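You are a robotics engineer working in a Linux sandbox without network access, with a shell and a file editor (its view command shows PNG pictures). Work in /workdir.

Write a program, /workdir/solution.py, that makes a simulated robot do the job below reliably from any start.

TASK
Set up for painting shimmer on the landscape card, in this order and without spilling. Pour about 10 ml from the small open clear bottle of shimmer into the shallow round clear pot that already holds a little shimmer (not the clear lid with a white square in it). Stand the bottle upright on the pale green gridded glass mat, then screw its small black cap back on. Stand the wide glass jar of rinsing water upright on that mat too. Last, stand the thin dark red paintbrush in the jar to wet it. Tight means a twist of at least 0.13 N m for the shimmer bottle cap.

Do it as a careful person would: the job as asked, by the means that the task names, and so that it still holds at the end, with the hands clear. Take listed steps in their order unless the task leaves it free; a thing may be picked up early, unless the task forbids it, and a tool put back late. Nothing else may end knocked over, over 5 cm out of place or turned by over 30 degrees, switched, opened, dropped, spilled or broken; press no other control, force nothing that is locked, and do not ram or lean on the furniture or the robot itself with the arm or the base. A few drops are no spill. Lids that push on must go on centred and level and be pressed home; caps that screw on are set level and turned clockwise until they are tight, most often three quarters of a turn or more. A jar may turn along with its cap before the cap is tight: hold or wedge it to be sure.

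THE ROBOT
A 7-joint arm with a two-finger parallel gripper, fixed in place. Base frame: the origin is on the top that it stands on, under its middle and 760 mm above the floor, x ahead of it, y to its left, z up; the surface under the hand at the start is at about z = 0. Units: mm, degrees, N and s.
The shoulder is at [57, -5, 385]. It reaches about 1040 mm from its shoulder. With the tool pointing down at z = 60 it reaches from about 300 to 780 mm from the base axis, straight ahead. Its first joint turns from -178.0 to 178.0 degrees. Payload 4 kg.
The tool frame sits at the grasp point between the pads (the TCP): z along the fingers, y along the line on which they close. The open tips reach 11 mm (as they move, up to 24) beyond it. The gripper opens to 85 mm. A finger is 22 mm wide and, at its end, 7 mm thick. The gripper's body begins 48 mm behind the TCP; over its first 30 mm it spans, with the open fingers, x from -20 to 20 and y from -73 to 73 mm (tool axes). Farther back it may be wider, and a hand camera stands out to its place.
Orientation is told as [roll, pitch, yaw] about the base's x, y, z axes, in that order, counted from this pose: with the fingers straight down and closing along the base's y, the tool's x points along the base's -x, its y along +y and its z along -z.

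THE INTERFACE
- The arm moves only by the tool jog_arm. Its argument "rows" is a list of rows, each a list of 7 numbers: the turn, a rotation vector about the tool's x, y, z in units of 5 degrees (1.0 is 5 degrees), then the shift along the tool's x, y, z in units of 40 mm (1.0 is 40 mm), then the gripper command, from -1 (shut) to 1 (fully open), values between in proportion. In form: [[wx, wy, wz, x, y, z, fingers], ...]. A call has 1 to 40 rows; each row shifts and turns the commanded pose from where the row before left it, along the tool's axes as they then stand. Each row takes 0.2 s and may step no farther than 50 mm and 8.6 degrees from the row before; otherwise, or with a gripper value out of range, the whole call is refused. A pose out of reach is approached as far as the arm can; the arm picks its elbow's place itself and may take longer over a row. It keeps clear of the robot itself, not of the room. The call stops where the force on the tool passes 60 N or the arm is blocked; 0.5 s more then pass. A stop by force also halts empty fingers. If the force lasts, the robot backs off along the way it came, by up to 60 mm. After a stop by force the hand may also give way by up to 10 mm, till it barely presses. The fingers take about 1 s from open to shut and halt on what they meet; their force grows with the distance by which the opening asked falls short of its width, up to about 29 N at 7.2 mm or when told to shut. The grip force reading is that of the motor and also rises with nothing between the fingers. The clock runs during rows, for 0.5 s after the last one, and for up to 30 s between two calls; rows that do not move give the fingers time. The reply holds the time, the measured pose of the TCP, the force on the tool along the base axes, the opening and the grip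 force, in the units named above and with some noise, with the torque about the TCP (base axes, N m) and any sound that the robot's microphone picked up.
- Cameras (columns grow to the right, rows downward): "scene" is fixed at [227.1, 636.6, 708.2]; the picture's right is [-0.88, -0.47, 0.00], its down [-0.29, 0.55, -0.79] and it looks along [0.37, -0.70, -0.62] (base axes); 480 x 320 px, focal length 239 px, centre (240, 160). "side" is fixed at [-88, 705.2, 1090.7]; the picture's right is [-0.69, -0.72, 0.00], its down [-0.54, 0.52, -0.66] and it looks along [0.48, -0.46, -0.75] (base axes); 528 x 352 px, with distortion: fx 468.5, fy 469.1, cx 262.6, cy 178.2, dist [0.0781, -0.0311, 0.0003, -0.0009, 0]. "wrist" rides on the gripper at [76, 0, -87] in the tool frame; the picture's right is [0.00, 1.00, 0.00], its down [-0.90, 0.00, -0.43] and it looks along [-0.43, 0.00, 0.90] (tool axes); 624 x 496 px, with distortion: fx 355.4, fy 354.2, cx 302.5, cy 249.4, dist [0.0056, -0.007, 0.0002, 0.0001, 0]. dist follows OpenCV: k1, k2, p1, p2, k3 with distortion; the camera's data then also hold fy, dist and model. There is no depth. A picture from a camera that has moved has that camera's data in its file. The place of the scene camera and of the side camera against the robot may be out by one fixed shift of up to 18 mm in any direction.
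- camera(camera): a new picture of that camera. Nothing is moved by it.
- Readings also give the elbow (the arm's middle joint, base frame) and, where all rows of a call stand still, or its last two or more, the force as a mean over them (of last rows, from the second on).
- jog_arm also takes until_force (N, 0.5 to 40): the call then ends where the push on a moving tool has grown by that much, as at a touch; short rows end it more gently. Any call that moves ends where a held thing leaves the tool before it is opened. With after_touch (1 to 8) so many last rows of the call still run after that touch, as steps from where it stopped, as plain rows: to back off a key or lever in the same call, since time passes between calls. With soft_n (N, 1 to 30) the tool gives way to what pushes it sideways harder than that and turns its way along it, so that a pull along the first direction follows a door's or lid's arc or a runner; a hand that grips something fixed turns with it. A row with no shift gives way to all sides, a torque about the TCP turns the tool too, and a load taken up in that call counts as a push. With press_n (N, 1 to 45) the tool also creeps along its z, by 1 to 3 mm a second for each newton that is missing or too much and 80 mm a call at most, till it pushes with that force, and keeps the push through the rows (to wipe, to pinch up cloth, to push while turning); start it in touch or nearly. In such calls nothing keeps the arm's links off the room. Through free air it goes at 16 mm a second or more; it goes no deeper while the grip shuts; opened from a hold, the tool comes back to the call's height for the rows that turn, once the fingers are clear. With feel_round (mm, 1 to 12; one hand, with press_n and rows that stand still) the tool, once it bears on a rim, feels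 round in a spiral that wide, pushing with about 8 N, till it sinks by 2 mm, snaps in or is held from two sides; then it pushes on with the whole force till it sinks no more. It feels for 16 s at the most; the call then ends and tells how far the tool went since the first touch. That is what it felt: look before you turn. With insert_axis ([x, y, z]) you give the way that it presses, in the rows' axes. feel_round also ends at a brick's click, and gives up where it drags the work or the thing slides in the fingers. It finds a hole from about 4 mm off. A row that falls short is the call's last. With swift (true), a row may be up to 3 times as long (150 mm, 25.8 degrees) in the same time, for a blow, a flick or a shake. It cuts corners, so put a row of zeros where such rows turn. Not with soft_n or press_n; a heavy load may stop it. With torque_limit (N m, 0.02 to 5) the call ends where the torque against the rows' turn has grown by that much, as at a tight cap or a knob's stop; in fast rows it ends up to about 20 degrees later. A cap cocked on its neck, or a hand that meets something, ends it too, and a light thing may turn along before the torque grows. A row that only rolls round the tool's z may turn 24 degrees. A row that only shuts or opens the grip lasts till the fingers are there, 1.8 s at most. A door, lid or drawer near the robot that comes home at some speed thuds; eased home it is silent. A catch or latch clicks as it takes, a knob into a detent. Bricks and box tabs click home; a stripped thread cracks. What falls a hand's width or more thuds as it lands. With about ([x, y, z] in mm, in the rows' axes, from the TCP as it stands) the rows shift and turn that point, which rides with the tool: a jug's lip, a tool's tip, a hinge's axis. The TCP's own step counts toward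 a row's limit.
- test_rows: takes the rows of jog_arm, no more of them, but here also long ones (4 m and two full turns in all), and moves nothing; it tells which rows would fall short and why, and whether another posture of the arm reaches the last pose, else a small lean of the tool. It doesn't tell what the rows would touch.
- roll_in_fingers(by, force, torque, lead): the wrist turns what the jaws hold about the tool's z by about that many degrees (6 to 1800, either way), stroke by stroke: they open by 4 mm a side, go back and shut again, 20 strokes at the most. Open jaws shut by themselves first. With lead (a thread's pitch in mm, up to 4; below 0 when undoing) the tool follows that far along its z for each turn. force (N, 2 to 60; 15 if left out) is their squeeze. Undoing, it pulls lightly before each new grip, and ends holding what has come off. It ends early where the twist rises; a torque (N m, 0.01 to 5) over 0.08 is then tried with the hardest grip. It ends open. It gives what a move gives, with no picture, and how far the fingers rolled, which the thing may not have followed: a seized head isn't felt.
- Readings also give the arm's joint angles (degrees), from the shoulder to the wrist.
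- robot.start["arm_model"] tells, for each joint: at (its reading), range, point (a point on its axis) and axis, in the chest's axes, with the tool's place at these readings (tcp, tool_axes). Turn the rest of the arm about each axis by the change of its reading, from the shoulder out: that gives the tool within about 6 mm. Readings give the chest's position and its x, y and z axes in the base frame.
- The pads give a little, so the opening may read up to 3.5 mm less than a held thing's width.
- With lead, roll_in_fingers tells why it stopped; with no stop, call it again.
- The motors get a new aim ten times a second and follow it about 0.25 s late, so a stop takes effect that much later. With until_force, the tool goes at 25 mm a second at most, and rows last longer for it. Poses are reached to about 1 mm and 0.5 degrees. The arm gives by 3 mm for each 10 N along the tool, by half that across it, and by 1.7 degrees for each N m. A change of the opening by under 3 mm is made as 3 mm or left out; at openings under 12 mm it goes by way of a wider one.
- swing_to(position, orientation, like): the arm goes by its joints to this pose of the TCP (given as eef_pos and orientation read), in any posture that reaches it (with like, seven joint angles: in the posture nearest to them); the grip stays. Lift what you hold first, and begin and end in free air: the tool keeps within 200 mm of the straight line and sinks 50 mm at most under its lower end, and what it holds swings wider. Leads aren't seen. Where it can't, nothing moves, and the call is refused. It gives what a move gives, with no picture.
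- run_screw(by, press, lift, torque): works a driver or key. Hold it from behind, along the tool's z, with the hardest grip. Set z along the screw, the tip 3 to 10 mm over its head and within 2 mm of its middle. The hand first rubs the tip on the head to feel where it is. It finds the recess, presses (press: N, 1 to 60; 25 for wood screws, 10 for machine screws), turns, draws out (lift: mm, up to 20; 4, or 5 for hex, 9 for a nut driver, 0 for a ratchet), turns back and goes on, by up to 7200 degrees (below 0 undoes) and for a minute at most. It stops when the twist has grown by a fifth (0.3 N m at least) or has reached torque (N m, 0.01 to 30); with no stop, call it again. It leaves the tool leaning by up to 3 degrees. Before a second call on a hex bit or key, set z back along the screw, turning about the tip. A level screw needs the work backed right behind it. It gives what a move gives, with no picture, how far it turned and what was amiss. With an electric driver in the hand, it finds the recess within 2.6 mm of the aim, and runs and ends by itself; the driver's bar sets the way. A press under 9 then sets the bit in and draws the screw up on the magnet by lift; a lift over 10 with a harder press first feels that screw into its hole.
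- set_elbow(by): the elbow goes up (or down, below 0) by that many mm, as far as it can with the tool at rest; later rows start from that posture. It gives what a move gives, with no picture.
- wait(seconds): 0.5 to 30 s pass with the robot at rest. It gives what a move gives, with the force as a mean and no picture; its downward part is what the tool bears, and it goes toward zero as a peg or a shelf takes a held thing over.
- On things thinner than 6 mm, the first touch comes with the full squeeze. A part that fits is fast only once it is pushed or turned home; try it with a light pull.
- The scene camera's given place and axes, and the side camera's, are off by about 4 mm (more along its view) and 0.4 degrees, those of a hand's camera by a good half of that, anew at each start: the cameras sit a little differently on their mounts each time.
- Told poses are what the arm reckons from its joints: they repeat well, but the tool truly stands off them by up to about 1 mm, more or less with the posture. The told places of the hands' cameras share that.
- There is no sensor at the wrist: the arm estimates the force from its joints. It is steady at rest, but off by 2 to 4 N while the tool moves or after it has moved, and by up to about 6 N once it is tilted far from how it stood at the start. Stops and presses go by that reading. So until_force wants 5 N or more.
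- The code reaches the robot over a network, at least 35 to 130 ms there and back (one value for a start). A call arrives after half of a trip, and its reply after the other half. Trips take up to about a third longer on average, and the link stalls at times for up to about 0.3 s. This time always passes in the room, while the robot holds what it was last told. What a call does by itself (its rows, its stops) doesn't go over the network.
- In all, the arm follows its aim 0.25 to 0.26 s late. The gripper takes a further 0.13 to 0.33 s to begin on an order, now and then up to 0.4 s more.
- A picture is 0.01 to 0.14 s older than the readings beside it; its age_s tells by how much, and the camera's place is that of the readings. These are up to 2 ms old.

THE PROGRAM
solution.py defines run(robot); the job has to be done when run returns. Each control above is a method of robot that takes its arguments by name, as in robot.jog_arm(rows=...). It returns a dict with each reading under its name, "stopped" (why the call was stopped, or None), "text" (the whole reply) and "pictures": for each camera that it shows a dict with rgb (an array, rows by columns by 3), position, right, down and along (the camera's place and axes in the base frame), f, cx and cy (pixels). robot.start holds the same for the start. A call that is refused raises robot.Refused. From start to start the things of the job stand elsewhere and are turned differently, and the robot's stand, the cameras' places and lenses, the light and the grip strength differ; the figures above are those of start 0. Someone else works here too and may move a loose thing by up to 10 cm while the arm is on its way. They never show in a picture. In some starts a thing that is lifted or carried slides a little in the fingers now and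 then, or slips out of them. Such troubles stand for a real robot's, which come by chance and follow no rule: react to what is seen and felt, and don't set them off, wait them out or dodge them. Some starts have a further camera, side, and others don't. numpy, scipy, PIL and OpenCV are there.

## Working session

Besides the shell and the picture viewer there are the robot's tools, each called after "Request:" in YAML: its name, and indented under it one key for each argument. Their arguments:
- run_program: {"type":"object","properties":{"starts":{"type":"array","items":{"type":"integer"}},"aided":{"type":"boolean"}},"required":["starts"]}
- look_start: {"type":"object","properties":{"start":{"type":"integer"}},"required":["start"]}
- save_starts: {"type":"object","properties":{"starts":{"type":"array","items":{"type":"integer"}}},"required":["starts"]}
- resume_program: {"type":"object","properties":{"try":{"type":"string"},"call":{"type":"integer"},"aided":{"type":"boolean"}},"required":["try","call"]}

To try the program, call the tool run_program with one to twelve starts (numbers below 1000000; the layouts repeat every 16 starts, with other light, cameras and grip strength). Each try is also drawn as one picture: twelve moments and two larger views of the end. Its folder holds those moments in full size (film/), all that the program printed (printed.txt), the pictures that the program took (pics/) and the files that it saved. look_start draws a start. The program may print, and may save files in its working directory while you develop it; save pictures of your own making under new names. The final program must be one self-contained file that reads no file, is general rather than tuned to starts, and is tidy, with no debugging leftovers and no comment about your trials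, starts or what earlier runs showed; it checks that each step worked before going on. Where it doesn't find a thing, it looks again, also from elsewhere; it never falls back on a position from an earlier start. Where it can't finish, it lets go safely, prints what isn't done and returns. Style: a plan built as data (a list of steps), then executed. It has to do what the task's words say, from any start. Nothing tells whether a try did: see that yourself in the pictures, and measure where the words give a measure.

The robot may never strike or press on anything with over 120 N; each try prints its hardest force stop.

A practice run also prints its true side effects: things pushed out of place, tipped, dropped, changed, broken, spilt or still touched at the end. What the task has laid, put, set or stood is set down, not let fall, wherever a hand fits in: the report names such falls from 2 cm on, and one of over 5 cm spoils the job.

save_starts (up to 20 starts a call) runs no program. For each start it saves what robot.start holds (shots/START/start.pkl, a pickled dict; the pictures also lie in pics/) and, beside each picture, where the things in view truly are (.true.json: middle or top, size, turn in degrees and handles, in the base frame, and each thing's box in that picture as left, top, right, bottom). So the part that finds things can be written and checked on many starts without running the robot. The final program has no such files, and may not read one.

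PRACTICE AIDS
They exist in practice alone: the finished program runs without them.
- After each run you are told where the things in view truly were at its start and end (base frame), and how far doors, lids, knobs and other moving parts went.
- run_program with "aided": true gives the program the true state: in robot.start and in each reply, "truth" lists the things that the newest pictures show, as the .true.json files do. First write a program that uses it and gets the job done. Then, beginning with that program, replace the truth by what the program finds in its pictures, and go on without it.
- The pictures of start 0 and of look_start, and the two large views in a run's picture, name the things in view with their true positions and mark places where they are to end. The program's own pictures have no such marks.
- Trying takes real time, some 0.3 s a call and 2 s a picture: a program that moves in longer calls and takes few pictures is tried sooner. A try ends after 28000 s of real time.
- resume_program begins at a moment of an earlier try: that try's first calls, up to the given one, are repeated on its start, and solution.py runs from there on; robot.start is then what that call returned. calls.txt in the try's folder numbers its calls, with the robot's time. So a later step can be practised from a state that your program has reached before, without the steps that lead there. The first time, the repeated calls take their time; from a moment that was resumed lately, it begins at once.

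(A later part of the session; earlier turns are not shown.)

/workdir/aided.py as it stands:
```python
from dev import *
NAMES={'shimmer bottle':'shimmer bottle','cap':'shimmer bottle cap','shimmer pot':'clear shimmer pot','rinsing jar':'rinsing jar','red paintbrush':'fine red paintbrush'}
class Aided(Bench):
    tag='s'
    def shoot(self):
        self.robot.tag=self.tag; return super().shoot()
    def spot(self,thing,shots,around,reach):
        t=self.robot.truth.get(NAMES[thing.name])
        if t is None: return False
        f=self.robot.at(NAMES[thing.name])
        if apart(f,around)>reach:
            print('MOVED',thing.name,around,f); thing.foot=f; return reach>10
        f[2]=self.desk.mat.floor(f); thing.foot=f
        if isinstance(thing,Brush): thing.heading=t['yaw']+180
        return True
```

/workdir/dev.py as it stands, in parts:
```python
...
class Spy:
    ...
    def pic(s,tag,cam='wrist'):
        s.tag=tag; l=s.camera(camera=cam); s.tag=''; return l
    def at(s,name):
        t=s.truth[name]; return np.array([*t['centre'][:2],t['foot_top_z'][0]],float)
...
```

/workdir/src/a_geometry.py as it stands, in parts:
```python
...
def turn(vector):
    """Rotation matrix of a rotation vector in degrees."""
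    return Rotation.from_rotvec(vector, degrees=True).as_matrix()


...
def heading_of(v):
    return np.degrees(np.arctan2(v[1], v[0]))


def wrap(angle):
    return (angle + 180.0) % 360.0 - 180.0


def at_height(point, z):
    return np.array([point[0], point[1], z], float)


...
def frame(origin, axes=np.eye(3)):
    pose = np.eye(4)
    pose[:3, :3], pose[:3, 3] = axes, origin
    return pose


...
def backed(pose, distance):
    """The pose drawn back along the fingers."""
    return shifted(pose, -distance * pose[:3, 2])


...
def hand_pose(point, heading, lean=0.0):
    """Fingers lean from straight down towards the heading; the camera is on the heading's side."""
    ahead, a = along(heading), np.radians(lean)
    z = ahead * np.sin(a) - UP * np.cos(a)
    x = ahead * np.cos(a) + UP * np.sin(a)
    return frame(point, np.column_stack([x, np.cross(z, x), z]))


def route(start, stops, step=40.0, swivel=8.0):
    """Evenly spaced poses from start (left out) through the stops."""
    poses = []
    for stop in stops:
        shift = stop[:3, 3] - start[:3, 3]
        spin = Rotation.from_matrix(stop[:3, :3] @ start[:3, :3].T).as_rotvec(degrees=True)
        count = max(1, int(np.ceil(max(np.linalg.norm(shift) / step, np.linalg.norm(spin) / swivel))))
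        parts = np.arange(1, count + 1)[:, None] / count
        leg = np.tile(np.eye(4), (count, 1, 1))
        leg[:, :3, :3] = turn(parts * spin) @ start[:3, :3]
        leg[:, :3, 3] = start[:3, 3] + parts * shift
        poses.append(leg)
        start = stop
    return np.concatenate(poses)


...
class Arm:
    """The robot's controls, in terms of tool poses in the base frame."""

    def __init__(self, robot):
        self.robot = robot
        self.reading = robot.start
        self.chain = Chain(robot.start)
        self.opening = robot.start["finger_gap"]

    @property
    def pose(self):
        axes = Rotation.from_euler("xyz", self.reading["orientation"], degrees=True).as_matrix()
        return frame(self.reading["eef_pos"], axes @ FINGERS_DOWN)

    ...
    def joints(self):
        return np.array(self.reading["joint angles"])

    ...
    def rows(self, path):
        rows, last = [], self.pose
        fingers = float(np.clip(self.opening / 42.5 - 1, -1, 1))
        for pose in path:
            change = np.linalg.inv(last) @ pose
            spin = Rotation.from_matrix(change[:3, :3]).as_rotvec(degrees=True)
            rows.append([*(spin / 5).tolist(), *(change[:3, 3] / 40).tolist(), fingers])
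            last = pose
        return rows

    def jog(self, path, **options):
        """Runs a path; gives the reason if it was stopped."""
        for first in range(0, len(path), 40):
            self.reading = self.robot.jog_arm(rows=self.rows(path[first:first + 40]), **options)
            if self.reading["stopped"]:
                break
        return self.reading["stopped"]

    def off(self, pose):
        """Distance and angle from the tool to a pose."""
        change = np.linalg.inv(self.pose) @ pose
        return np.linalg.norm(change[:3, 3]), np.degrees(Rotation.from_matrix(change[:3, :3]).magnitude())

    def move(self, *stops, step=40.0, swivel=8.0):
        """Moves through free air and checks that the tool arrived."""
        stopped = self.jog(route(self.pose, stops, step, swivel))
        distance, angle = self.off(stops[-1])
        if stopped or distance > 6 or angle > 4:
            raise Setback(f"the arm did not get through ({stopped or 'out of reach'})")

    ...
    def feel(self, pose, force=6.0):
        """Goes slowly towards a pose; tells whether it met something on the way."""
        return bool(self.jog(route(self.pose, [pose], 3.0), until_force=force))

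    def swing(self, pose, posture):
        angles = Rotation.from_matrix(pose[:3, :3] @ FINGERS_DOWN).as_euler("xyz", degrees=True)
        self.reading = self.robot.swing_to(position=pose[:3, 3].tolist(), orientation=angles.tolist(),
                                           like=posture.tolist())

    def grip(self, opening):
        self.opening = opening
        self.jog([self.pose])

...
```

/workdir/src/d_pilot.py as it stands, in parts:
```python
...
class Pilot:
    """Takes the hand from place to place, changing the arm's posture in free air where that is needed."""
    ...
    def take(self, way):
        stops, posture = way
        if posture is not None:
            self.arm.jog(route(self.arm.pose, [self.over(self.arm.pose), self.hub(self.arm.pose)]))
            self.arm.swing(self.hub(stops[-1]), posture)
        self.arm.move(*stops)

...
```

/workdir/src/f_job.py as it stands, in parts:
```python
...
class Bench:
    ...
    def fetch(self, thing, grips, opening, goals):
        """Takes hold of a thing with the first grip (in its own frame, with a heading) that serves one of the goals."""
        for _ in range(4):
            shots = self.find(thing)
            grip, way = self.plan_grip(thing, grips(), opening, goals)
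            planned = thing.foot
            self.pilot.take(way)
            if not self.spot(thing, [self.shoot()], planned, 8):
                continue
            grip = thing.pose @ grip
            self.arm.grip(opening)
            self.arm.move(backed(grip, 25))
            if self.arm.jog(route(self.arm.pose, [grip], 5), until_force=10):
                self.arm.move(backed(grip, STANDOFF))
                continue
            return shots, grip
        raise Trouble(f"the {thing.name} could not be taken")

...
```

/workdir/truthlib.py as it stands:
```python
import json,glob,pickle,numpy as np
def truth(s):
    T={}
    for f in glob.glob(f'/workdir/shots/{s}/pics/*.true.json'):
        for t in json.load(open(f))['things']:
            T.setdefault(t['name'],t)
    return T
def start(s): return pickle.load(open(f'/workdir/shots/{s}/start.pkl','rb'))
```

Request:
resume_program:
  try: "009_start3"
  call: 96
  aided: true

```text
start 3: the program ran to its end; ended at 223 s after 41 calls; force stops 0; side effects: shimmer bottle/cap is still touched; picture: runs/011_start3/film.png
truly, at the start (base frame, mm): shimmer bottle middle [489.0, 568.0, 37.0], turned 20.0 degrees; clear shimmer pot middle [508.0, 458.0, 15.0], turned 103.0 degrees; glass craft mat middle [383.0, 340.0, 3.0], turned 0.0 degrees; rinsing jar middle [306.0, 740.0, 37.0], turned 71.0 degrees; fine red paintbrush middle [292.0, 410.0, 7.0], turned -85.0 degrees; sealed leaf stamp pack middle [160.0, 758.0, 390.0], turned 0.0 degrees; ochre pastel lid middle [123.0, 401.0, 12.0], turned 86.0 degrees; peach pastel lid middle [117.0, 492.0, 12.0], turned 103.0 degrees; ochre pastel pan middle [123.0, 401.0, 7.0], turned 86.0 degrees; peach pastel pan middle [117.0,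 492.0, 7.0], turned 103.0 degrees; blue paintbrush middle [130.0, 573.0, 9.0], turned 0.0 degrees; white brush tray middle [130.0, 595.0, 7.0], turned 0.0 degrees; yellow paintbrush middle [130.0, 610.0, 8.0], turned 0.0 degrees; empty cellophane sleeve middle [51.0, 292.0, 1.0], its own corners [[26.0, 219.0, 0.0], [108.0, 239.0, 1.0], [76.0, 365.0, 2.0], [-6.0, 345.0, 2.0]], 100% lying open
truly, at the end (base frame, mm): shimmer bottle middle [426.0, 478.0, 42.0], turned 14.0 degrees; clear shimmer pot middle [508.0, 458.0, 15.0], turned 103.0 degrees; glass craft mat middle [383.0, 340.0, 3.0], turned 0.0 degrees; rinsing jar middle [306.0, 740.0, 37.0], turned 71.0 degrees; fine red paintbrush middle [292.0, 410.0, 7.0], turned -85.0 degrees; shimmer bottle cap middle [426.0, 478.0, 75.0], turned -85.0 degrees; white mixing cup middle [415.0, 575.0, 20.0], turned 0.0 degrees; landscape card middle [438.0, 348.0, 7.0], turned -46.0 degrees; clear pot lid middle [633.0, 485.0, 5.0], turned -134.0 degrees; small glaze swatch middle [636.0, 484.0, 3.0], turned 28.0 degrees; with love foam sticker middle [420.0, 695.0, 1.0], turned 3.0 degrees; cloud stencil pack middle [624.0, 322.0, 4.0], turned 9.0 degrees; get well foam sticker middle [420.0, 725.0, 1.0], turned 3.0 degrees; sticker backing sheet middle [420.0, 725.0, 0.0], turned 3.0 degrees; small bead dish middle [530.0, 715.0, 12.0], turned 0.0 degrees; red rubber stamp strip middle [644.0, 327.0, 2.0], turned -9.0 degrees
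 0, 'cap', -110.0, [71.0, 85.0]) stopped in row 8: the force on the tool  []
press [422.1, 473.2, 97.5] [-0.3, -0.1, 80.2] [-4.3, -6.1, 26.5] Mz -0.01 168 ([422.0, 473.0], 24.0, 1, 'cap', -110.0, [71.0, 85.0])  []
t0 [422.7, 474.0, 97.1] [-0.3, -0.2, 56.3] [-4.0, -6.0, 29.9] Mz -0.23 145 ([422.0, 473.0], 23.0, 1, 'cap', -134.0, [71.0, 85.0])  []
t1 [423.0, 474.2, 96.7] [-0.1, -0.4, 32.4] [-2.1, -4.5, 27.2] Mz -0.08 122 ([423.0, 474.0], 22.0, 1, 'cap', -158.0, [70.0, 85.0])  []
t2 [423.4, 474.6, 96.5] [0.0, -0.6, 8.3] [-2.5, -3.1, 31.0] Mz -0.29 100 ([423.0, 475.0], 20.0, 1, 'cap', 178.0, [70.0, 84.0])  []
t3 [423.8, 475.0, 96.2] [0.2, -0.6, -16.0] [-2.0, -3.1, 29.9] Mz -0.14 77 ([423.0, 475.0], 19.0, 1, 'cap', 154.0, [70.0, 84.0])  []
t4 [424.0, 475.5, 96.2] [0.3, -0.5, -39.9] [-2.8, -1.8, 27.9] Mz -0.12 55 ([424.0, 476.0], 19.0, 0, 'cap', 130.0, [70.0, 84.0])  []
t5 [423.9, 475.6, 96.0] [0.5, 0.0, -64.0] [-1.5, -1.5, 28.9] Mz -0.06 34 ([424.0, 476.0], 18.0, 0, 'cap', 106.0, [70.0, 84.0])  []
t6 [423.9, 476.1, 95.7] [0.3, 0.3, -88.0] [-2.6, -1.3, 29.2] Mz -0.11 12 ([424.0, 477.0], 18.0, 0, 'cap', 82.0, [69.0, 84.0])  []
t7 [424.1, 476.3, 95.5] [0.2, 0.9, -111.8] [-0.4, -2.0, 29.5] Mz -0.09 -8 ([424.0, 477.0], 17.0, 0, 'cap', 58.0, [69.0, 83.0])  []
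t8 [424.8, 476.6, 95.2] [-0.1, 0.7, -135.5] [-2.9, -1.1, 28.5] Mz -0.17 -29 ([425.0, 477.0], 17.0, 0, 'cap', 35.0, [69.0, 83.0])  []
t9 [425.1, 476.9, 95.0] [-0.2, 0.8, -159.8] [-2.7, -2.2, 30.7] Mz -0.18 -49 ([425.0, 478.0], 16.0, 0, 'cap', 10.0, [69.0, 83.0])  []
t10 [425.1, 477.0, 94.8] [-0.4, 0.8, 176.3] [-2.1, -1.4, 29.9] Mz -0.26 -69 ([426.0, 478.0], 16.0, 0, 'cap', -14.0, [69.0, 83.0])  []
t11 [425.2, 477.4, 94.7] [-0.7, 0.5, 152.3] [-2.4, -1.1, 28.3] Mz -0.05 -88 ([426.0, 478.0], 15.0, 0, 'cap', -38.0, [68.0, 83.0])  []
t12 [425.3, 477.6, 94.4] [-0.8, 0.2, 128.3] [-1.8, 0.5, 27.7] Mz -0.05 -107 ([426.0, 478.0], 15.0, 0, 'cap', -61.0, [68.0, 83.0])  []
t13 [425.6, 477.9, 94.2] [-0.7, -0.5, 104.3] [-1.0, -0.2, 27.6] Mz 0.01 -126 ([426.0, 478.0], 14.0, 0, 'cap', -85.0, [68.0, 82.0])  []
time: 222.5
eef_pos: [425.6, 477.9, 94.2]
orientation: [-0.7, -0.5, 104.3]
wrist_force: [-1.0, -0.2, 27.6]
moment: [-0.67, 0.38, 0.01]
finger_gap: 25.5
grip_force: 37.7
joint angles: [53.8, 58.1, 2.6, 72.2, -2.9, 48.9, -126.3]
elbow: [275.9, 285.0, 607.0]
joints allow a turn about the tool's z of: [80.0, -340.0]
chest position: [-0.1, -0.1, 384.7]
chest axes: [[1.0, 0.0, 0.0004], [0.0, 1.0, 0.0004], [-0.0004, -0.0004, 1.0]]
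```

```bash
cd /workdir; cat runs/011_start3/printed.txt
```

```text
air0 [421.5, 471.1, 126.5] [-0.1, -0.1, 56.3] [0.2, 0.1, -0.8] Mz 0.1 146   []
air1 [421.7, 471.4, 126.8] [-0.1, -0.1, 32.4] [0.4, 1.4, 0.3] Mz -0.23 123   []
air2 [421.4, 471.5, 125.9] [-0.2, 0.0, 8.4] [0.5, 0.7, -0.7] Mz -0.07 100   []
air3 [421.7, 471.3, 126.0] [0.0, 0.0, -15.6] [-0.6, 0.7, -0.7] Mz -0.12 78   []
air4 [421.2, 471.3, 126.0] [0.0, -0.1, -39.5] [-0.1, 1.1, -0.3] Mz -0.33 55   []
touch [421.2, 471.6, 97.5] [-0.2, 0.0, 80.2] [0.2, -0.7, 0.6] Mz -0.08 168 ([421.0, 471.0], 23.0, 0, 'cap', -110.0, [71.0, 85.0]) stopped in row 8: the force on the tool  []
press [422.1, 473.2, 97.5] [-0.3, -0.1, 80.2] [-4.3, -6.1, 26.5] Mz -0.01 168 ([422.0, 473.0], 24.0, 1, 'cap', -110.0, [71.0, 85.0])  []
t0 [422.7, 474.0, 97.1] [-0.3, -0.2, 56.3] [-4.0, -6.0, 29.9] Mz -0.23 145 ([422.0, 473.0], 23.0, 1, 'cap', -134.0, [71.0, 85.0])  []
t1 [423.0, 474.2, 96.7] [-0.1, -0.4, 32.4] [-2.1, -4.5, 27.2] Mz -0.08 122 ([423.0, 474.0], 22.0, 1, 'cap', -158.0, [70.0, 85.0])  []
t2 [423.4, 474.6, 96.5] [0.0, -0.6, 8.3] [-2.5, -3.1, 31.0] Mz -0.29 100 ([423.0, 475.0], 20.0, 1, 'cap', 178.0, [70.0, 84.0])  []
t3 [423.8, 475.0, 96.2] [0.2, -0.6, -16.0] [-2.0, -3.1, 29.9] Mz -0.14 77 ([423.0, 475.0], 19.0, 1, 'cap', 154.0, [70.0, 84.0])  []
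t4 [424.0, 475.5, 96.2] [0.3, -0.5, -39.9] [-2.8, -1.8, 27.9] Mz -0.12 55 ([424.0, 476.0], 19.0, 0, 'cap', 130.0, [70.0, 84.0])  []
t5 [423.9, 475.6, 96.0] [0.5, 0.0, -64.0] [-1.5, -1.5, 28.9] Mz -0.06 34 ([424.0, 476.0], 18.0, 0, 'cap', 106.0, [70.0, 84.0])  []
t6 [423.9, 476.1, 95.7] [0.3, 0.3, -88.0] [-2.6, -1.3, 29.2] Mz -0.11 12 ([424.0, 477.0], 18.0, 0, 'cap', 82.0, [69.0, 84.0])  []
t7 [424.1, 476.3, 95.5] [0.2, 0.9, -111.8] [-0.4, -2.0, 29.5] Mz -0.09 -8 ([424.0, 477.0], 17.0, 0, 'cap', 58.0, [69.0, 83.0])  []
t8 [424.8, 476.6, 95.2] [-0.1, 0.7, -135.5] [-2.9, -1.1, 28.5] Mz -0.17 -29 ([425.0, 477.0], 17.0, 0, 'cap', 35.0, [69.0, 83.0])  []
t9 [425.1, 476.9, 95.0] [-0.2, 0.8, -159.8] [-2.7, -2.2, 30.7] Mz -0.18 -49 ([425.0, 478.0], 16.0, 0, 'cap', 10.0, [69.0, 83.0])  []
t10 [425.1, 477.0, 94.8] [-0.4, 0.8, 176.3] [-2.1, -1.4, 29.9] Mz -0.26 -69 ([426.0, 478.0], 16.0, 0, 'cap', -14.0, [69.0, 83.0])  []
t11 [425.2, 477.4, 94.7] [-0.7, 0.5, 152.3] [-2.4, -1.1, 28.3] Mz -0.05 -88 ([426.0, 478.0], 15.0, 0, 'cap', -38.0, [68.0, 83.0])  []
t12 [425.3, 477.6, 94.4] [-0.8, 0.2, 128.3] [-1.8, 0.5, 27.7] Mz -0.05 -107 ([426.0, 478.0], 15.0, 0, 'cap', -61.0, [68.0, 83.0])  []
t13 [425.6, 477.9, 94.2] [-0.7, -0.5, 104.3] [-1.0, -0.2, 27.6] Mz 0.01 -126 ([426.0, 478.0], 14.0, 0, 'cap', -85.0, [68.0, 82.0])  []
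time: 222.5
eef_pos: [425.6, 477.9, 94.2]
orientation: [-0.7, -0.5, 104.3]
wrist_force: [-1.0, -0.2, 27.6]
moment: [-0.67, 0.38, 0.01]
finger_gap: 25.5
grip_force: 37.7
joint angles: [53.8, 58.1, 2.6, 72.2, -2.9, 48.9, -126.3]
elbow: [275.9, 285.0, 607.0]
joints allow a turn about the tool's z of: [80.0, -340.0]
chest position: [-0.1, -0.1, 384.7]
chest axes: [[1.0, 0.0, 0.0004], [0.0, 1.0, 0.0004], [-0.0004, -0.0004, 1.0]]
```

```bash
cd /workdir; tail -3 runs/011_start3/calls.txt; cat > solution.py <<'E'
import sys
sys.path.insert(0,'/workdir')
from aided import *
from truthlib import start
def run(robot):
    robot.start.setdefault('arm_model',start(3)['arm_model'])
    r=Spy(robot,False); a=Arm(r); a.opening=0
    row=lambda deg:[0,0,deg/5,0,0,0,-1]
    def log(tag,pic=True):
        R=a.reading; s=''
        if pic:
            r.pic(tag); B=r.truth['shimmer bottle']; C=r.truth['shimmer bottle cap']; s=(B['centre'][:2],B['yaw'],B['tilt'],'cap',C['yaw'],C['foot_top_z'])
        print(tag,R['eef_pos'],R['orientation'],R['wrist_force'],'Mz',R['moment'][2],round(a.joints[6]),R['finger_gap'],s,(R['stopped'] or '')[:40],[l for l in R['text'].split('\n') if 'sound' in l or 'hear' in l])
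    h=heading_of(a.pose[:3,0]); p=a.pose[:3,3]
    a.move(hand_pose(p+.5*UP,h)); a.grip(45); log('open')
    a.move(hand_pose(p+.5*UP,h+140),hand_pose(p+.5*UP,h+280)); a.grip(0); log('shut')
    a.reading=r.jog_arm(rows=[row(0)]*5,press_n=30); log('press')
    for k in range(12):
        a.reading=r.jog_arm(rows=[row(4)]*6,press_n=30); log(f't{k}')
        if a.reading['stopped']: break
E
```

```text
135 220.5 s camera
136 222.5 s jog_arm
137 222.6 s camera
```

Request:
resume_program:
  try: "011_start3"
  call: 136
  aided: true

```text
start 3: the program crashed; ended at 233 s after 4 calls; force stops 0; side effects: none; picture: runs/012_start3/film.png
truly, at the start (base frame, mm): shimmer bottle middle [489.0, 568.0, 37.0], turned 20.0 degrees; clear shimmer pot middle [508.0, 458.0, 15.0], turned 103.0 degrees; glass craft mat middle [383.0, 340.0, 3.0], turned 0.0 degrees; rinsing jar middle [306.0, 740.0, 37.0], turned 71.0 degrees; fine red paintbrush middle [292.0, 410.0, 7.0], turned -85.0 degrees; sealed leaf stamp pack middle [160.0, 758.0, 390.0], turned 0.0 degrees; ochre pastel lid middle [123.0, 401.0, 12.0], turned 86.0 degrees; peach pastel lid middle [117.0, 492.0, 12.0], turned 103.0 degrees; ochre pastel pan middle [123.0, 401.0, 7.0], turned 86.0 degrees; peach pastel pan middle [117.0, 492.0, 7.0], turned 103.0 degrees; blue paintbrush middle [130.0, 573.0, 9.0], turned 0.0 degrees; white brush tray middle [130.0, 595.0, 7.0], turned 0.0 degrees; yellow paintbrush middle [130.0, 610.0, 8.0], turned 0.0 degrees; empty cellophane sleeve middle [51.0, 292.0, 1.0], its own corners [[26.0, 219.0, 0.0], [108.0, 239.0, 1.0], [76.0, 365.0, 2.0], [-6.0, 345.0, 2.0]], 100% lying open
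truly, at the end (base frame, mm): shimmer bottle middle [417.0, 472.0, 42.0], turned 41.0 degrees; clear shimmer pot middle [508.0, 458.0, 15.0], turned 103.0 degrees; glass craft mat middle [383.0, 340.0, 3.0], turned 0.0 degrees; rinsing jar middle [306.0, 740.0, 37.0], turned 71.0 degrees; fine red paintbrush middle [292.0, 410.0, 7.0], turned -85.0 degrees; shimmer bottle cap middle [417.0, 472.0, 75.0], turned -59.0 degrees; white mixing cup middle [415.0, 575.0, 20.0], turned 0.0 degrees; landscape card middle [438.0, 348.0, 7.0], turned -46.0 degrees; clear pot lid middle [633.0, 485.0, 5.0], turned -134.0 degrees; small glaze swatch middle [636.0, 484.0, 3.0], turned 28.0 degrees; with love foam sticker middle [420.0, 695.0, 1.0], turned 3.0 degrees; cloud stencil pack middle [624.0, 322.0, 4.0], turned 9.0 degrees; get well foam sticker middle [420.0, 725.0, 1.0], turned 3.0 degrees; sticker backing sheet middle [420.0, 725.0, 0.0], turned 3.0 degrees; small bead dish middle [530.0, 715.0, 12.0], turned 0.0 degrees; red rubber stamp strip middle [644.0, 327.0, 2.0], turned -9.0 degrees
open [426.2, 477.5, 93.2] [-0.2, 0.1, 104.2] [1.2, 1.4, 1.9] Mz -0.08 -126 45.5 ([427.0, 477.0], 14.0, 0, 'cap', -86.0, [68.0, 82.0])  []
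Traceback (most recent call last):
  File "solution.py", line 16, in run
    a.move(hand_pose(p+.5*UP,h+140),hand_pose(p+.5*UP,h+280)); a.grip(0); log('shut')
    ~~~~~~^^^^^^^^^^^^^^^^^^^^^^^^^^^^^^^^^^^^^^^^^^^^^^^^^^^
  File "/workdir/src/a_geometry.py", line 254, in move
    raise Setback(f"the arm did not get through ({stopped or 'out of reach'})")
dev.Setback: the arm did not get through (out of reach)
```

```bash
cd /workdir; head -5 runs/012_start3/printed.txt
```

```text
open [426.2, 477.5, 93.2] [-0.2, 0.1, 104.2] [1.2, 1.4, 1.9] Mz -0.08 -126 45.5 ([427.0, 477.0], 14.0, 0, 'cap', -86.0, [68.0, 82.0])  []
Traceback (most recent call last):
```

```bash
cd /workdir; python - <<'E'
s=open('solution.py').read()
s=s.replace("a.move(hand_pose(p+.5*UP,h+140),hand_pose(p+.5*UP,h+280)); a.grip(0)","""print(a.rows(route(a.pose,[hand_pose(p+.5*UP,h+140),hand_pose(p+.5*UP,h+280)]))[:2])
    for k in range(1,8):
        a.jog(route(a.pose,[hand_pose(p+.5*UP,h+40*k)])); log('back'); print(a.joints)
    a.grip(0)""")
open('solution.py','w').write(s)
E
```

```text
(no output)
```

Request:
resume_program:
  try: "011_start3"
  call: 136
  aided: true

```text
start 3: the program ran to its end; ended at 264 s after 45 calls; force stops 0; side effects: shimmer bottle/cap is still touched; picture: runs/013_start3/film.png
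truly, at the start (base frame, mm): shimmer bottle middle [489.0, 568.0, 37.0], turned 20.0 degrees; clear shimmer pot middle [508.0, 458.0, 15.0], turned 103.0 degrees; glass craft mat middle [383.0, 340.0, 3.0], turned 0.0 degrees; rinsing jar middle [306.0, 740.0, 37.0], turned 71.0 degrees; fine red paintbrush middle [292.0, 410.0, 7.0], turned -85.0 degrees; sealed leaf stamp pack middle [160.0, 758.0, 390.0], turned 0.0 degrees; ochre pastel lid middle [123.0, 401.0, 12.0], turned 86.0 degrees; peach pastel lid middle [117.0, 492.0, 12.0], turned 103.0 degrees; ochre pastel pan middle [123.0, 401.0, 7.0], turned 86.0 degrees; peach pastel pan middle [117.0, 492.0, 7.0], turned 103.0 degrees; blue paintbrush middle [130.0, 573.0, 9.0], turned 0.0 degrees; white brush tray middle [130.0, 595.0, 7.0], turned 0.0 degrees; yellow paintbrush middle [130.0, 610.0, 8.0], turned 0.0 degrees; empty cellophane sleeve middle [51.0, 292.0, 1.0], its own corners [[26.0, 219.0, 0.0], [108.0, 239.0, 1.0], [76.0, 365.0, 2.0], [-6.0, 345.0, 2.0]], 100% lying open
truly, at the end (base frame, mm): shimmer bottle middle [436.0, 478.0, 42.0], turned 122.0 degrees; clear shimmer pot middle [508.0, 458.0, 15.0], turned 103.0 degrees; glass craft mat middle [383.0, 340.0, 3.0], turned 0.0 degrees; rinsing jar middle [306.0, 740.0, 37.0], turned 71.0 degrees; fine red paintbrush middle [292.0, 410.0, 7.0], turned -85.0 degrees; shimmer bottle cap middle [435.0, 478.0, 75.0], turned -4.0 degrees; white mixing cup middle [415.0, 575.0, 20.0], turned 0.0 degrees; landscape card middle [438.0, 348.0, 7.0], turned -46.0 degrees; clear pot lid middle [633.0, 485.0, 5.0], turned -134.0 degrees; small glaze swatch middle [636.0, 484.0, 3.0], turned 28.0 degrees; with love foam sticker middle [420.0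, 695.0, 1.0], turned 3.0 degrees; cloud stencil pack middle [624.0, 322.0, 4.0], turned 9.0 degrees; get well foam sticker middle [420.0, 725.0, 1.0], turned 3.0 degrees; sticker backing sheet middle [420.0, 725.0, 0.0], turned 3.0 degrees; small bead dish middle [530.0, 715.0, 12.0], turned 0.0 degrees; red rubber stamp strip middle [644.0, 327.0, 2.0], turned -9.0 degrees
  63.9 -34.4  70.2  37.2  56.7   8.4]
back [424.5, 477.8, 93.7] [-0.2, -0.1, -55.6] [0.8, 2.0, 1.8] Mz -0.13 44 45.5 ([419.0, 477.0], 23.0, 0, 'cap', -77.0, [68.0, 82.0])  []
[ 33.9  66.4 -41.7  69.7  44.7  60.   44.4]
back [425.8, 477.7, 94.9] [0.1, 0.0, -16.0] [0.1, 1.2, 0.4] Mz -0.12 80 45.5 ([419.0, 477.0], 23.0, 0, 'cap', -77.0, [68.0, 82.0])  []
[ 31.1  69.  -49.3  69.8  52.3  63.4  80.2]
back [426.0, 477.4, 95.3] [0.3, -0.1, 24.6] [-0.5, 1.6, -0.2] Mz -0.19 118 45.5 ([419.0, 477.0], 23.0, 0, 'cap', -77.0, [68.0, 82.0])  []
[ 28.8  71.7 -56.1  69.9  58.7  66.9 118. ]
shut [425.3, 477.5, 94.8] [0.3, 0.0, 24.6] [-0.8, 1.0, 1.2] Mz -0.1 118 25.3 ([420.0, 476.0], 23.0, 1, 'cap', -77.0, [68.0, 83.0])  []
press [426.0, 480.1, 94.2] [0.1, 0.0, 24.6] [-5.2, -5.4, 26.7] Mz -0.03 118 25.3 ([420.0, 478.0], 22.0, 1, 'cap', -77.0, [68.0, 82.0])  []
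t0 [427.2, 481.3, 94.0] [0.3, -0.3, 0.9] [-2.8, -3.8, 30.1] Mz 0.01 96 25.3 ([422.0, 481.0], 14.0, 0, 'cap', -101.0, [68.0, 82.0])  []
t1 [428.9, 482.5, 93.8] [0.7, -0.3, -23.1] [-0.5, -1.6, 29.9] Mz -0.01 74 25.3 ([424.0, 485.0], -4.0, 0, 'cap', -125.0, [68.0, 82.0])  []
t2 [430.0, 482.9, 93.8] [0.9, 0.0, -47.3] [-2.7, -1.5, 30.6] Mz 0.0 52 25.3 ([426.0, 488.0], -26.0, 0, 'cap', -149.0, [68.0, 82.0])  []
t3 [430.6, 483.4, 93.6] [0.8, 0.6, -71.2] [-1.7, -0.8, 29.5] Mz 0.0 31 25.3 ([429.0, 489.0], -49.0, 0, 'cap', -173.0, [68.0, 82.0])  []
t4 [430.6, 483.7, 93.5] [0.6, 1.1, -95.0] [-0.1, -1.1, 29.1] Mz -0.17 11 25.3 ([432.0, 490.0], -72.0, 0, 'cap', 163.0, [68.0, 82.0])  []
t5 [430.6, 484.3, 93.3] [0.2, 1.6, -119.1] [-1.5, -0.2, 29.4] Mz -0.05 -10 25.3 ([434.0, 490.0], -96.0, 0, 'cap', 139.0, [68.0, 82.0])  []
t6 [431.5, 484.9, 93.5] [-0.1, 1.7, -143.4] [-0.5, 0.5, 31.5] Mz -0.16 -31 25.3 ([437.0, 489.0], -120.0, 1, 'cap', 115.0, [68.0, 82.0])  []
t7 [432.6, 484.6, 93.5] [-0.9, 1.5, -167.4] [1.6, 0.3, 29.8] Mz 0.1 -50 25.3 ([439.0, 487.0], -144.0, 1, 'cap', 91.0, [68.0, 82.0])  []
t8 [433.4, 484.6, 93.3] [-1.2, 1.3, 168.9] [1.9, 0.5, 29.2] Mz -0.07 -70 25.3 ([440.0, 484.0], -168.0, 1, 'cap', 67.0, [68.0, 82.0])  []
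t9 [434.6, 484.7, 93.3] [-1.5, 0.7, 144.6] [2.3, -0.2, 31.4] Mz -0.11 -89 25.3 ([440.0, 482.0], 169.0, 1, 'cap', 43.0, [68.0, 82.0])  []
t10 [434.7, 483.9, 93.4] [-1.9, 0.1, 120.5] [4.2, 0.0, 29.5] Mz 0.11 -109 25.3 ([439.0, 479.0], 145.0, 1, 'cap', 19.0, [68.0, 82.0])  []
t11 [434.0, 483.6, 93.0] [-1.3, -0.5, 96.9] [2.2, -1.5, 31.4] Mz -0.1 -128 25.3 ([436.0, 478.0], 122.0, 1, 'cap', -4.0, [68.0, 82.0])  []
```

```bash
cd /workdir; head -19 runs/013_start3/printed.txt
```

```text
open [426.2, 477.5, 93.2] [-0.2, 0.1, 104.2] [1.2, 1.4, 1.9] Mz -0.08 -126 45.5 ([427.0, 477.0], 14.0, 0, 'cap', -86.0, [68.0, 82.0])  []
[[0.0003722613779933117, -0.0032099839515582545, -1.5566622531542227, -0.000369744216945378, 0.0009016506668729108, -0.0019482519496534679, 0.05882352941176472], [0.0003722613779933221, -0.0032099839515582506, -1.5566622531542231, -0.0004889854900937962, 0.0008431706039118581, -0.0019481598737112193, 0.05882352941176472]]
back [419.5, 471.6, 74.0] [1.2, -0.2, 144.4] [0.9, 1.2, 0.4] Mz -0.15 -93 45.5 ([419.0, 477.0], 23.0, 0, 'cap', -77.0, [68.0, 82.0])  []
[ 49.4  60.7  -6.3  71.4   6.9  49.6 -92.6]
back [426.8, 476.9, 95.1] [-0.1, -0.2, -176.0] [0.1, -0.1, -0.6] Mz -0.32 -60 45.5 ([419.0, 477.0], 23.0, 0, 'cap', -77.0, [68.0, 82.0])  []
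[ 44.2  60.1 -16.5  70.3  17.9  52.1 -59.8]
back [425.1, 477.9, 94.2] [0.2, 0.3, -135.4] [0.0, 0.9, 0.0] Mz -0.18 -26 45.5 ([419.0, 477.0], 23.0, 0, 'cap', -77.0, [68.0, 82.0])  []
[ 40.8  61.4 -24.8  70.7  27.7  53.4 -25.9]
back [425.9, 477.6, 95.1] [-0.1, 0.1, -95.8] [0.3, 1.9, -0.1] Mz -0.15 8 45.5 ([419.0, 477.0], 23.0, 0, 'cap', -77.0, [68.0, 82.0])  []
[ 36.4  63.9 -34.4  70.2  37.2  56.7   8.4]
back [424.5, 477.8, 93.7] [-0.2, -0.1, -55.6] [0.8, 2.0, 1.8] Mz -0.13 44 45.5 ([419.0, 477.0], 23.0, 0, 'cap', -77.0, [68.0, 82.0])  []
[ 33.9  66.4 -41.7  69.7  44.7  60.   44.4]
back [425.8, 477.7, 94.9] [0.1, 0.0, -16.0] [0.1, 1.2, 0.4] Mz -0.12 80 45.5 ([419.0, 477.0], 23.0, 0, 'cap', -77.0, [68.0, 82.0])  []
[ 31.1  69.  -49.3  69.8  52.3  63.4  80.2]
back [426.0, 477.4, 95.3] [0.3, -0.1, 24.6] [-0.5, 1.6, -0.2] Mz -0.19 118 45.5 ([419.0, 477.0], 23.0, 0, 'cap', -77.0, [68.0, 82.0])  []
[ 28.8  71.7 -56.1  69.9  58.7  66.9 118. ]
shut [425.3, 477.5, 94.8] [0.3, 0.0, 24.6] [-0.8, 1.0, 1.2] Mz -0.1 118 25.3 ([420.0, 476.0], 23.0, 1, 'cap', -77.0, [68.0, 83.0])  []
press [426.0, 480.1, 94.2] [0.1, 0.0, 24.6] [-5.2, -5.4, 26.7] Mz -0.03 118 25.3 ([420.0, 478.0], 22.0, 1, 'cap', -77.0, [68.0, 82.0])  []
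t0 [427.2, 481.3, 94.0] [0.3, -0.3, 0.9] [-2.8, -3.8, 30.1] Mz 0.01 96 25.3 ([422.0, 481.0], 14.0, 0, 'cap', -101.0, [68.0, 82.0])  []
```

```bash
cd /workdir; python - <<'E'
p='src/a_geometry.py'; s=open(p).read()
s=s.replace('''        self.opening = robot.start["finger_gap"]
''','''        self.opening = robot.start["finger_gap"]
        self.aim = self.pose
''')
s=s.replace('''    """The robot's controls, in terms of tool poses in the base frame."""''','''    """The robot's controls, in terms of tool poses in the base frame. Rows count from `aim`, the commanded pose."""''')
s=s.replace("rows, last = [], self.pose","rows, last = [], self.aim")
s=s.replace('''            self.reading = self.robot.jog_arm(rows=self.rows(path[first:first + 40]), **options)
            if self.reading["stopped"]:
                break
        return self.reading["stopped"]
''','''            part = path[first:first + 40]
            self.reading = self.robot.jog_arm(rows=self.rows(part), **options)
            arrived = not self.reading["stopped"] and self.off(part[-1])[0] < 4 and self.off(part[-1])[1] < 3
            self.aim = between(part[-1], self.pose, 0.25) if arrived else self.pose
            if not arrived:
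                break
        return self.reading["stopped"]
''')
s=s.replace("stopped = self.jog(route(self.pose, stops, step, swivel))","stopped = self.jog(route(self.aim, stops, step, swivel))")
s=s.replace("return bool(self.jog(route(self.pose, [pose], 3.0), until_force=force))","return bool(self.jog(route(self.aim, [pose], 3.0), until_force=force))")
s=s.replace("self.jog([self.pose])","self.jog([self.aim])")
s=s.replace('''                                           like=posture.tolist())
''','''                                           like=posture.tolist())
        self.aim = between(pose, self.pose, 0.5)
''')
s=s.replace('''def route(start, stops, step=40.0, swivel=8.0):
    """Evenly spaced poses from start (left out) through the stops."""
    poses = []
    for stop in stops:
        shift = stop[:3, 3] - start[:3, 3]
        spin = Rotation.from_matrix(stop[:3, :3] @ start[:3, :3].T).as_rotvec(degrees=True)
        count = max(1, int(np.ceil(max(np.linalg.norm(shift) / step, np.linalg.norm(spin) / swivel))))
        parts = np.arange(1, count + 1)[:, None] / count
        leg = np.tile(np.eye(4), (count, 1, 1))
        leg[:, :3, :3] = turn(parts * spin) @ start[:3, :3]
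        leg[:, :3, 3] = start[:3, 3] + parts * shift
        poses.append(leg)
        start = stop
    return np.concatenate(poses)
''','''def change(start, stop):
    """The shift, and the rotation vector in degrees, from one pose to another."""
    return stop[:3, 3] - start[:3, 3], Rotation.from_matrix(stop[:3, :3] @ start[:3, :3].T).as_rotvec(degrees=True)


def between(start, stop, parts):
    """The pose(s) so far along from one pose to another."""
    shift, spin = change(start, stop)
    parts = np.asarray(parts)[..., None]
    poses = np.zeros(parts.shape[:-1] + (4, 4)) + np.eye(4)
    poses[..., :3, :3], poses[..., :3, 3] = turn(parts * spin) @ start[:3, :3], start[:3, 3] + parts * shift
    return poses


def route(start, stops, step=40.0, swivel=8.0):
    """Evenly spaced poses from start (left out) through the stops."""
    legs = []
    for begin, end in zip([start, *stops], stops):
        distance, angle = np.linalg.norm(change(begin, end), axis=1)
        count = max(1, int(np.ceil(max(distance / step, angle / swivel))))
        legs.append(between(begin, end, np.arange(1, count + 1) / count))
    return np.concatenate(legs)
''')
s=s.replace('''        change = np.linalg.inv(self.pose) @ pose
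        return np.linalg.norm(change[:3, 3]), np.degrees(Rotation.from_matrix(change[:3, :3]).magnitude())
''','''        return np.linalg.norm(change(self.pose, pose), axis=1)
''')
s=s.replace('''            change = np.linalg.inv(last) @ pose
            spin = Rotation.from_matrix(change[:3, :3]).as_rotvec(degrees=True)
            rows.append([*(spin / 5).tolist(), *(change[:3, 3] / 40).tolist(), fingers])
''','''            shift, spin = change(last, pose) @ last[:3, :3]
            rows.append([*(spin / 5).tolist(), *(shift / 40).tolist(), fingers])
''')
s=s.replace("    return stop[:3, 3] - start[:3, 3], Rotation.from_matrix(stop[:3, :3] @ start[:3, :3].T).as_rotvec(degrees=True)\n","    spin = Rotation.from_matrix(stop[:3, :3] @ start[:3, :3].T).as_rotvec(degrees=True)\n    return np.array([stop[:3, 3] - start[:3, 3], spin])\n")
open(p,'w').write(s)
import re
for p in ('src/d_pilot.py','src/f_job.py'):
    s=open(p).read(); s=s.replace('route(self.arm.pose,','route(self.arm.aim,'); open(p,'w').write(s)
E
cat > solution.py <<'E'
import sys
sys.path.insert(0,'/workdir')
from aided import *
from truthlib import start
def run(robot):
    robot.start.setdefault('arm_model',start(3)['arm_model'])
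    r=Spy(robot,False); a=Arm(r); a.opening=0
    r.pic('x')
    b=r.at('shimmer bottle')
    h=heading_of(a.pose[:3,0])
    P=lambda z,dh=0:hand_pose(at_height(b,z),h+dh)
    row=lambda deg:[0,0,deg/5,0,0,0,-1]
    def log(tag,pic=True):
        R=a.reading; s=''
        if pic:
            r.pic(tag); B=r.truth['shimmer bottle']; C=r.truth['shimmer bottle cap']; s=(B['centre'][:2],B['yaw'],B['tilt'],'rel',wrap(C['yaw']-B['yaw']),C['foot_top_z'])
        print(tag,R['eef_pos'],R['orientation'],R['wrist_force'],'Mz',R['moment'][2],round(a.joints[6]),R['finger_gap'],s,(R['stopped'] or '')[:40],[l for l in R['text'].split('\n') if 'sound' in l or 'hear' in l])
    a.move(P(126,125),P(126,250)); h+=250; log('a',0)
    for z in (120,115,110,110,110): a.move(P(z)); log('a',0)
    a.feel(P(85),6); log('touch')
    def press(n,rows): a.reading=r.jog_arm(rows=rows,press_n=n)
    def series(n,count,deg):
        M=[]
        for k in range(count): press(n,[row(deg/2)]*2); M.append(a.reading['moment'][2])
        print('series',n,'Mz',np.mean(M).round(3),'+-',(np.std(M)/len(M)**.5).round(3),np.round(M,2).tolist()); log('s')
    press(15,[row(0)]*5); log('press')
    press(15,[row(8)]*20); log('t')
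    press(45,[row(0)]*8); log('press')
    series(45,40,4)
    press(2,[row(0)]*10); log('unload'); a.aim=a.pose
    p=a.pose[:3,3]; h=heading_of(a.pose[:3,0]); a.grip(45); log('open')
    a.move(hand_pose(p,h+20)); log('back')
    a.move(hand_pose(p,h+150),hand_pose(p,h+300)); log('back'); a.grip(0); log('shut')
    press(15,[row(0)]*5); press(15,[row(4)]*20); log('15 N')
    press(30,[row(0)]*5); press(30,[row(4)]*10); log('30 N')
    press(45,[row(0)]*8); press(45,[row(4)]*10); log('45 N')
    series(45,40,4)
    press(2,[row(0)]*10); log('unload'); a.aim=a.pose; a.grip(45); log('open')
    a.move(backed(a.aim,50)); log('up')
E
```

```text
(no output)
```

Request:
resume_program:
  try: "009_start3"
  call: 96
  aided: true

```text
start 3: the program ran to its end; ended at 310 s after 122 calls; force stops 0; side effects: none; picture: runs/014_start3/film.png
truly, at the start (base frame, mm): shimmer bottle middle [489.0, 568.0, 37.0], turned 20.0 degrees; clear shimmer pot middle [508.0, 458.0, 15.0], turned 103.0 degrees; glass craft mat middle [383.0, 340.0, 3.0], turned 0.0 degrees; rinsing jar middle [306.0, 740.0, 37.0], turned 71.0 degrees; fine red paintbrush middle [292.0, 410.0, 7.0], turned -85.0 degrees; sealed leaf stamp pack middle [160.0, 758.0, 390.0], turned 0.0 degrees; ochre pastel lid middle [123.0, 401.0, 12.0], turned 86.0 degrees; peach pastel lid middle [117.0, 492.0, 12.0], turned 103.0 degrees; ochre pastel pan middle [123.0, 401.0, 7.0], turned 86.0 degrees; peach pastel pan middle [117.0, 492.0, 7.0], turned 103.0 degrees; blue paintbrush middle [130.0, 573.0, 9.0], turned 0.0 degrees; white brush tray middle [130.0, 595.0, 7.0], turned 0.0 degrees; yellow paintbrush middle [130.0, 610.0, 8.0], turned 0.0 degrees; empty cellophane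 sleeve middle [51.0, 292.0, 1.0], its own corners [[26.0, 219.0, 0.0], [108.0, 239.0, 1.0], [76.0, 365.0, 2.0], [-6.0, 345.0, 2.0]], 100% lying open
truly, at the end (base frame, mm): shimmer bottle middle [422.0, 471.0, 42.0], turned 61.0 degrees; clear shimmer pot middle [508.0, 458.0, 15.0], turned 103.0 degrees; glass craft mat middle [383.0, 340.0, 3.0], turned 0.0 degrees; rinsing jar middle [306.0, 740.0, 37.0], turned 71.0 degrees; fine red paintbrush middle [292.0, 410.0, 7.0], turned -85.0 degrees; shimmer bottle cap middle [422.0, 471.0, 75.0], turned -28.0 degrees; white mixing cup middle [415.0, 575.0, 20.0], turned 0.0 degrees; landscape card middle [438.0, 348.0, 7.0], turned -46.0 degrees; clear pot lid middle [633.0, 485.0, 5.0], turned -134.0 degrees; small glaze swatch middle [636.0, 484.0, 3.0], turned 28.0 degrees; with love foam sticker middle [420.0, 695.0, 1.0], turned 3.0 degrees; cloud stencil pack middle [624.0, 322.0, 4.0], turned 9.0 degrees; get well foam sticker middle [420.0, 725.0, 1.0], turned 3.0 degrees; sticker backing sheet middle [420.0, 725.0, 0.0], turned 3.0 degrees; small bead dish middle [530.0, 715.0, 12.0], turned 0.0 degrees; red rubber stamp strip middle [644.0, 327.0, 2.0], turned -9.0 degrees
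.5, -79.7] [-6.1, -6.9, 45.7] Mz -0.12 20 25.5 ([424.0, 476.0], 23.0, 2, 'rel', 68.0, [69.0, 85.0])  []
series 45 Mz -0.137 +- 0.014 [-0.02, -0.1, -0.07, -0.18, -0.19, -0.1, -0.24, -0.29, -0.17, -0.2, -0.14, -0.18, -0.14, -0.13, -0.17, -0.18, -0.18, -0.15, 0.05, 0.07, -0.1, -0.09, -0.3, -0.14, -0.18, -0.15, -0.07, 0.0, 0.1, -0.01, -0.11, -0.1, -0.23, -0.16, -0.17, -0.24, -0.17, -0.17, -0.23, -0.26]
s [429.2, 481.9, 85.7] [-2.0, -0.4, 120.4] [-1.5, -2.5, 45.5] Mz -0.26 -112 25.5 ([429.0, 483.0], 14.0, 0, 'rel', -82.0, [68.0, 82.0])  []
unload [421.6, 471.3, 86.1] [-0.6, 0.1, 120.3] [1.3, 0.6, 1.4] Mz -0.2 -112 25.5 ([421.0, 472.0], 13.0, 1, 'rel', -81.0, [68.0, 83.0])  []
open [421.0, 471.5, 84.7] [-0.1, 0.1, 120.3] [0.9, 1.2, -0.3] Mz -0.26 -112 45.3 ([420.0, 471.0], 13.0, 0, 'rel', -81.0, [69.0, 83.0])  []
back [421.1, 471.1, 84.7] [0.2, -0.2, 140.1] [0.8, 1.2, -1.3] Mz -0.02 -95 45.3 ([420.0, 471.0], 13.0, 0, 'rel', -81.0, [69.0, 83.0])  []
back [421.0, 471.6, 85.1] [0.2, 0.1, 60.4] [-0.4, 0.4, 0.8] Mz -0.25 151 45.3 ([420.0, 471.0], 13.0, 0, 'rel', -81.0, [69.0, 83.0])  []
shut [420.9, 471.6, 85.1] [0.1, 0.1, 60.3] [-0.3, 0.2, 1.0] Mz -0.26 151 25.3 ([421.0, 471.0], 14.0, 0, 'rel', -82.0, [69.0, 83.0])  []
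15 N [423.8, 473.9, 85.3] [0.1, 0.1, -19.8] [0.1, -1.0, 15.9] Mz -0.12 77 25.3 ([424.0, 474.0], -65.0, 0, 'rel', -83.0, [68.0, 83.0])  []
30 N [425.8, 476.8, 85.3] [0.4, 0.5, -59.6] [-1.3, -0.2, 29.7] Mz 0.04 42 25.3 ([426.0, 478.0], -101.0, 0, 'rel', -87.0, [68.0, 82.0])  []
45 N [428.3, 480.9, 84.9] [0.6, 1.2, -99.6] [-1.3, -1.7, 46.0] Mz -0.04 7 25.3 ([429.0, 482.0], -140.0, 0, 'rel', -88.0, [68.0, 82.0])  []
series 45 Mz -0.069 +- 0.013 [-0.06, 0.02, -0.03, -0.06, -0.09, -0.12, -0.15, -0.02, -0.07, -0.14, -0.12, -0.05, -0.15, -0.18, -0.12, -0.14, 0.06, 0.05, -0.06, 0.01, 0.19, 0.03, 0.01, -0.08, -0.08, -0.07, -0.01, -0.06, 0.07, -0.07, 0.04, -0.21, -0.2, -0.18, -0.07, -0.19, -0.16, -0.06, -0.11, -0.14]
s [432.5, 478.0, 84.6] [-1.2, -0.5, 100.2] [2.3, -3.3, 43.5] Mz -0.14 -123 25.3 ([434.0, 478.0], 61.0, 1, 'rel', -89.0, [68.0, 82.0])  []
unload [422.1, 471.8, 84.8] [-0.1, -0.1, 100.1] [0.4, 0.2, 2.3] Mz -0.22 -123 25.3 ([422.0, 472.0], 61.0, 0, 'rel', -89.0, [68.0, 83.0])  []
open [422.0, 471.6, 84.8] [-0.1, -0.2, 100.1] [0.9, 0.8, -1.9] Mz -0.23 -122 45.3 ([422.0, 471.0], 61.0, 0, 'rel', -89.0, [68.0, 82.0])  []
up [421.7, 471.1, 131.5] [0.4, 0.0, 100.1] [1.0, 0.4, 0.0] Mz -0.22 -123 45.3 ([422.0, 471.0], 61.0, 0, 'rel', -89.0, [68.0, 82.0])  []
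```

```bash
cd /workdir; head -12 runs/014_start3/printed.txt
```

```text
a [421.7, 471.0, 125.8] [0.2, 0.0, 80.4] [-0.4, 0.4, 0.8] Mz -0.13 169 25.5   []
a [420.8, 471.9, 120.0] [0.2, 0.0, 80.3] [1.3, 1.1, -0.8] Mz 0.02 169 25.5   []
a [421.9, 471.8, 115.6] [0.2, 0.0, 80.3] [0.8, 2.1, -0.4] Mz 0.12 169 25.5   []
a [421.5, 470.6, 110.1] [0.2, 0.0, 80.2] [-0.2, -0.3, 1.1] Mz 0.09 169 25.5   []
a [421.6, 470.7, 110.4] [0.2, 0.0, 80.3] [-0.1, -0.1, 1.1] Mz 0.08 169 25.5   []
a [421.0, 471.1, 110.3] [-0.3, 0.0, 80.3] [0.0, 0.4, 0.2] Mz -0.02 168 25.5   []
touch [421.4, 471.1, 97.6] [-0.3, 0.1, 80.3] [-0.8, 0.6, 0.2] Mz -0.01 168 25.5 ([421.0, 471.0], 23.0, 0, 'rel', -133.0, [71.0, 85.0]) stopped in row 8: the force on the tool  []
press [421.8, 472.1, 97.4] [-0.3, 0.1, 80.2] [-1.9, -3.5, 15.1] Mz -0.01 168 25.5 ([422.0, 472.0], 23.0, 0, 'rel', -133.0, [71.0, 85.0])  []
t [422.3, 472.7, 96.0] [0.2, -0.1, -79.6] [-1.0, -1.9, 14.3] Mz -0.11 20 25.5 ([423.0, 473.0], 22.0, 0, 'rel', 68.0, [70.0, 84.0])  []
press [424.4, 476.9, 94.7] [0.7, 0.5, -79.7] [-6.1, -6.9, 45.7] Mz -0.12 20 25.5 ([424.0, 476.0], 23.0, 2, 'rel', 68.0, [69.0, 85.0])  []
series 45 Mz -0.137 +- 0.014 [-0.02, -0.1, -0.07, -0.18, -0.19, -0.1, -0.24, -0.29, -0.17, -0.2, -0.14, -0.18, -0.14, -0.13, -0.17, -0.18, -0.18, -0.15, 0.05, 0.07, -0.1, -0.09, -0.3, -0.14, -0.18, -0.15, -0.07, 0.0, 0.1, -0.01, -0.11, -0.1, -0.23, -0.16, -0.17, -0.24, -0.17, -0.17, -0.23, -0.26]
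s [429.2, 481.9, 85.7] [-2.0, -0.4, 120.4] [-1.5, -2.5, 45.5] Mz -0.26 -112 25.5 ([429.0, 483.0], 14.0, 0, 'rel', -82.0, [68.0, 82.0])  []
```

```bash
cd /workdir; cat > solution.py <<'E'
import sys
sys.path.insert(0,'/workdir')
from aided import *
from truthlib import start
def run(robot):
    robot.start.setdefault('arm_model',start(3)['arm_model'])
    r=Spy(robot,False); a=Arm(r)
    r.pic('x')
    b=r.at('shimmer bottle')
    h=heading_of(a.pose[:3,0])
    P=lambda z,dh=0:hand_pose(at_height(b,z),h+dh)
    def log(tag,pic=True):
        R=a.reading; s=''
        if pic:
            r.pic(tag); B=r.truth['shimmer bottle']; s=(B['centre'][:2],B['yaw'],B['tilt'])
        print(tag,R['eef_pos'],R['orientation'],R['wrist_force'],'Mz',R['moment'][2],round(a.joints[6]),R['finger_gap'],s,(R['stopped'] or '')[:40])
    pil=Pilot(a,heading_of(b-a.chain.foot)); h=pil.bearing+180
    pil.take(pil.way(P(130),lambda q:np.minimum(np.abs(q[:,5])-30,60-np.abs(q[:,6])))); a.grip(60); a.move(P(50)); a.grip(0); log('shut')
    def press(n,rows): a.reading=r.jog_arm(rows=rows,**({'press_n':n} if n else {}))
    Z=[0,0,0,0,0,0,-1]
    press(25,[Z]*8); log('press')
    for ax in (3,4):
      for sg in (1,-1):
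        F=[]
        for k in range(10):
            row=list(Z); row[ax]=sg*1.2/40; press(25,[row]*2); F.append(np.array(a.reading['wrist_force'])@a.pose[:3,:3])
        print('drag',ax,sg,np.round(np.array(F)[:,ax-3],1).tolist(),np.mean(F,0)[2].round(1)); log('d')
    for n in (25,0):
      if not n: press(2,[Z]*8); a.aim=a.pose; a.move(backed(a.aim,5))
      for sg in (1,-1):
        M=[]
        for k in range(40): press(n,[[0,0,sg*2.5/5,0,0,0,-1]]); M.append(a.reading['moment'][2])
        print('spin',n,sg,np.mean(M[2:]).round(3),'+-',(np.std(M)/len(M)**.5).round(3)); log('s')
E
```

```text
(no output)
```

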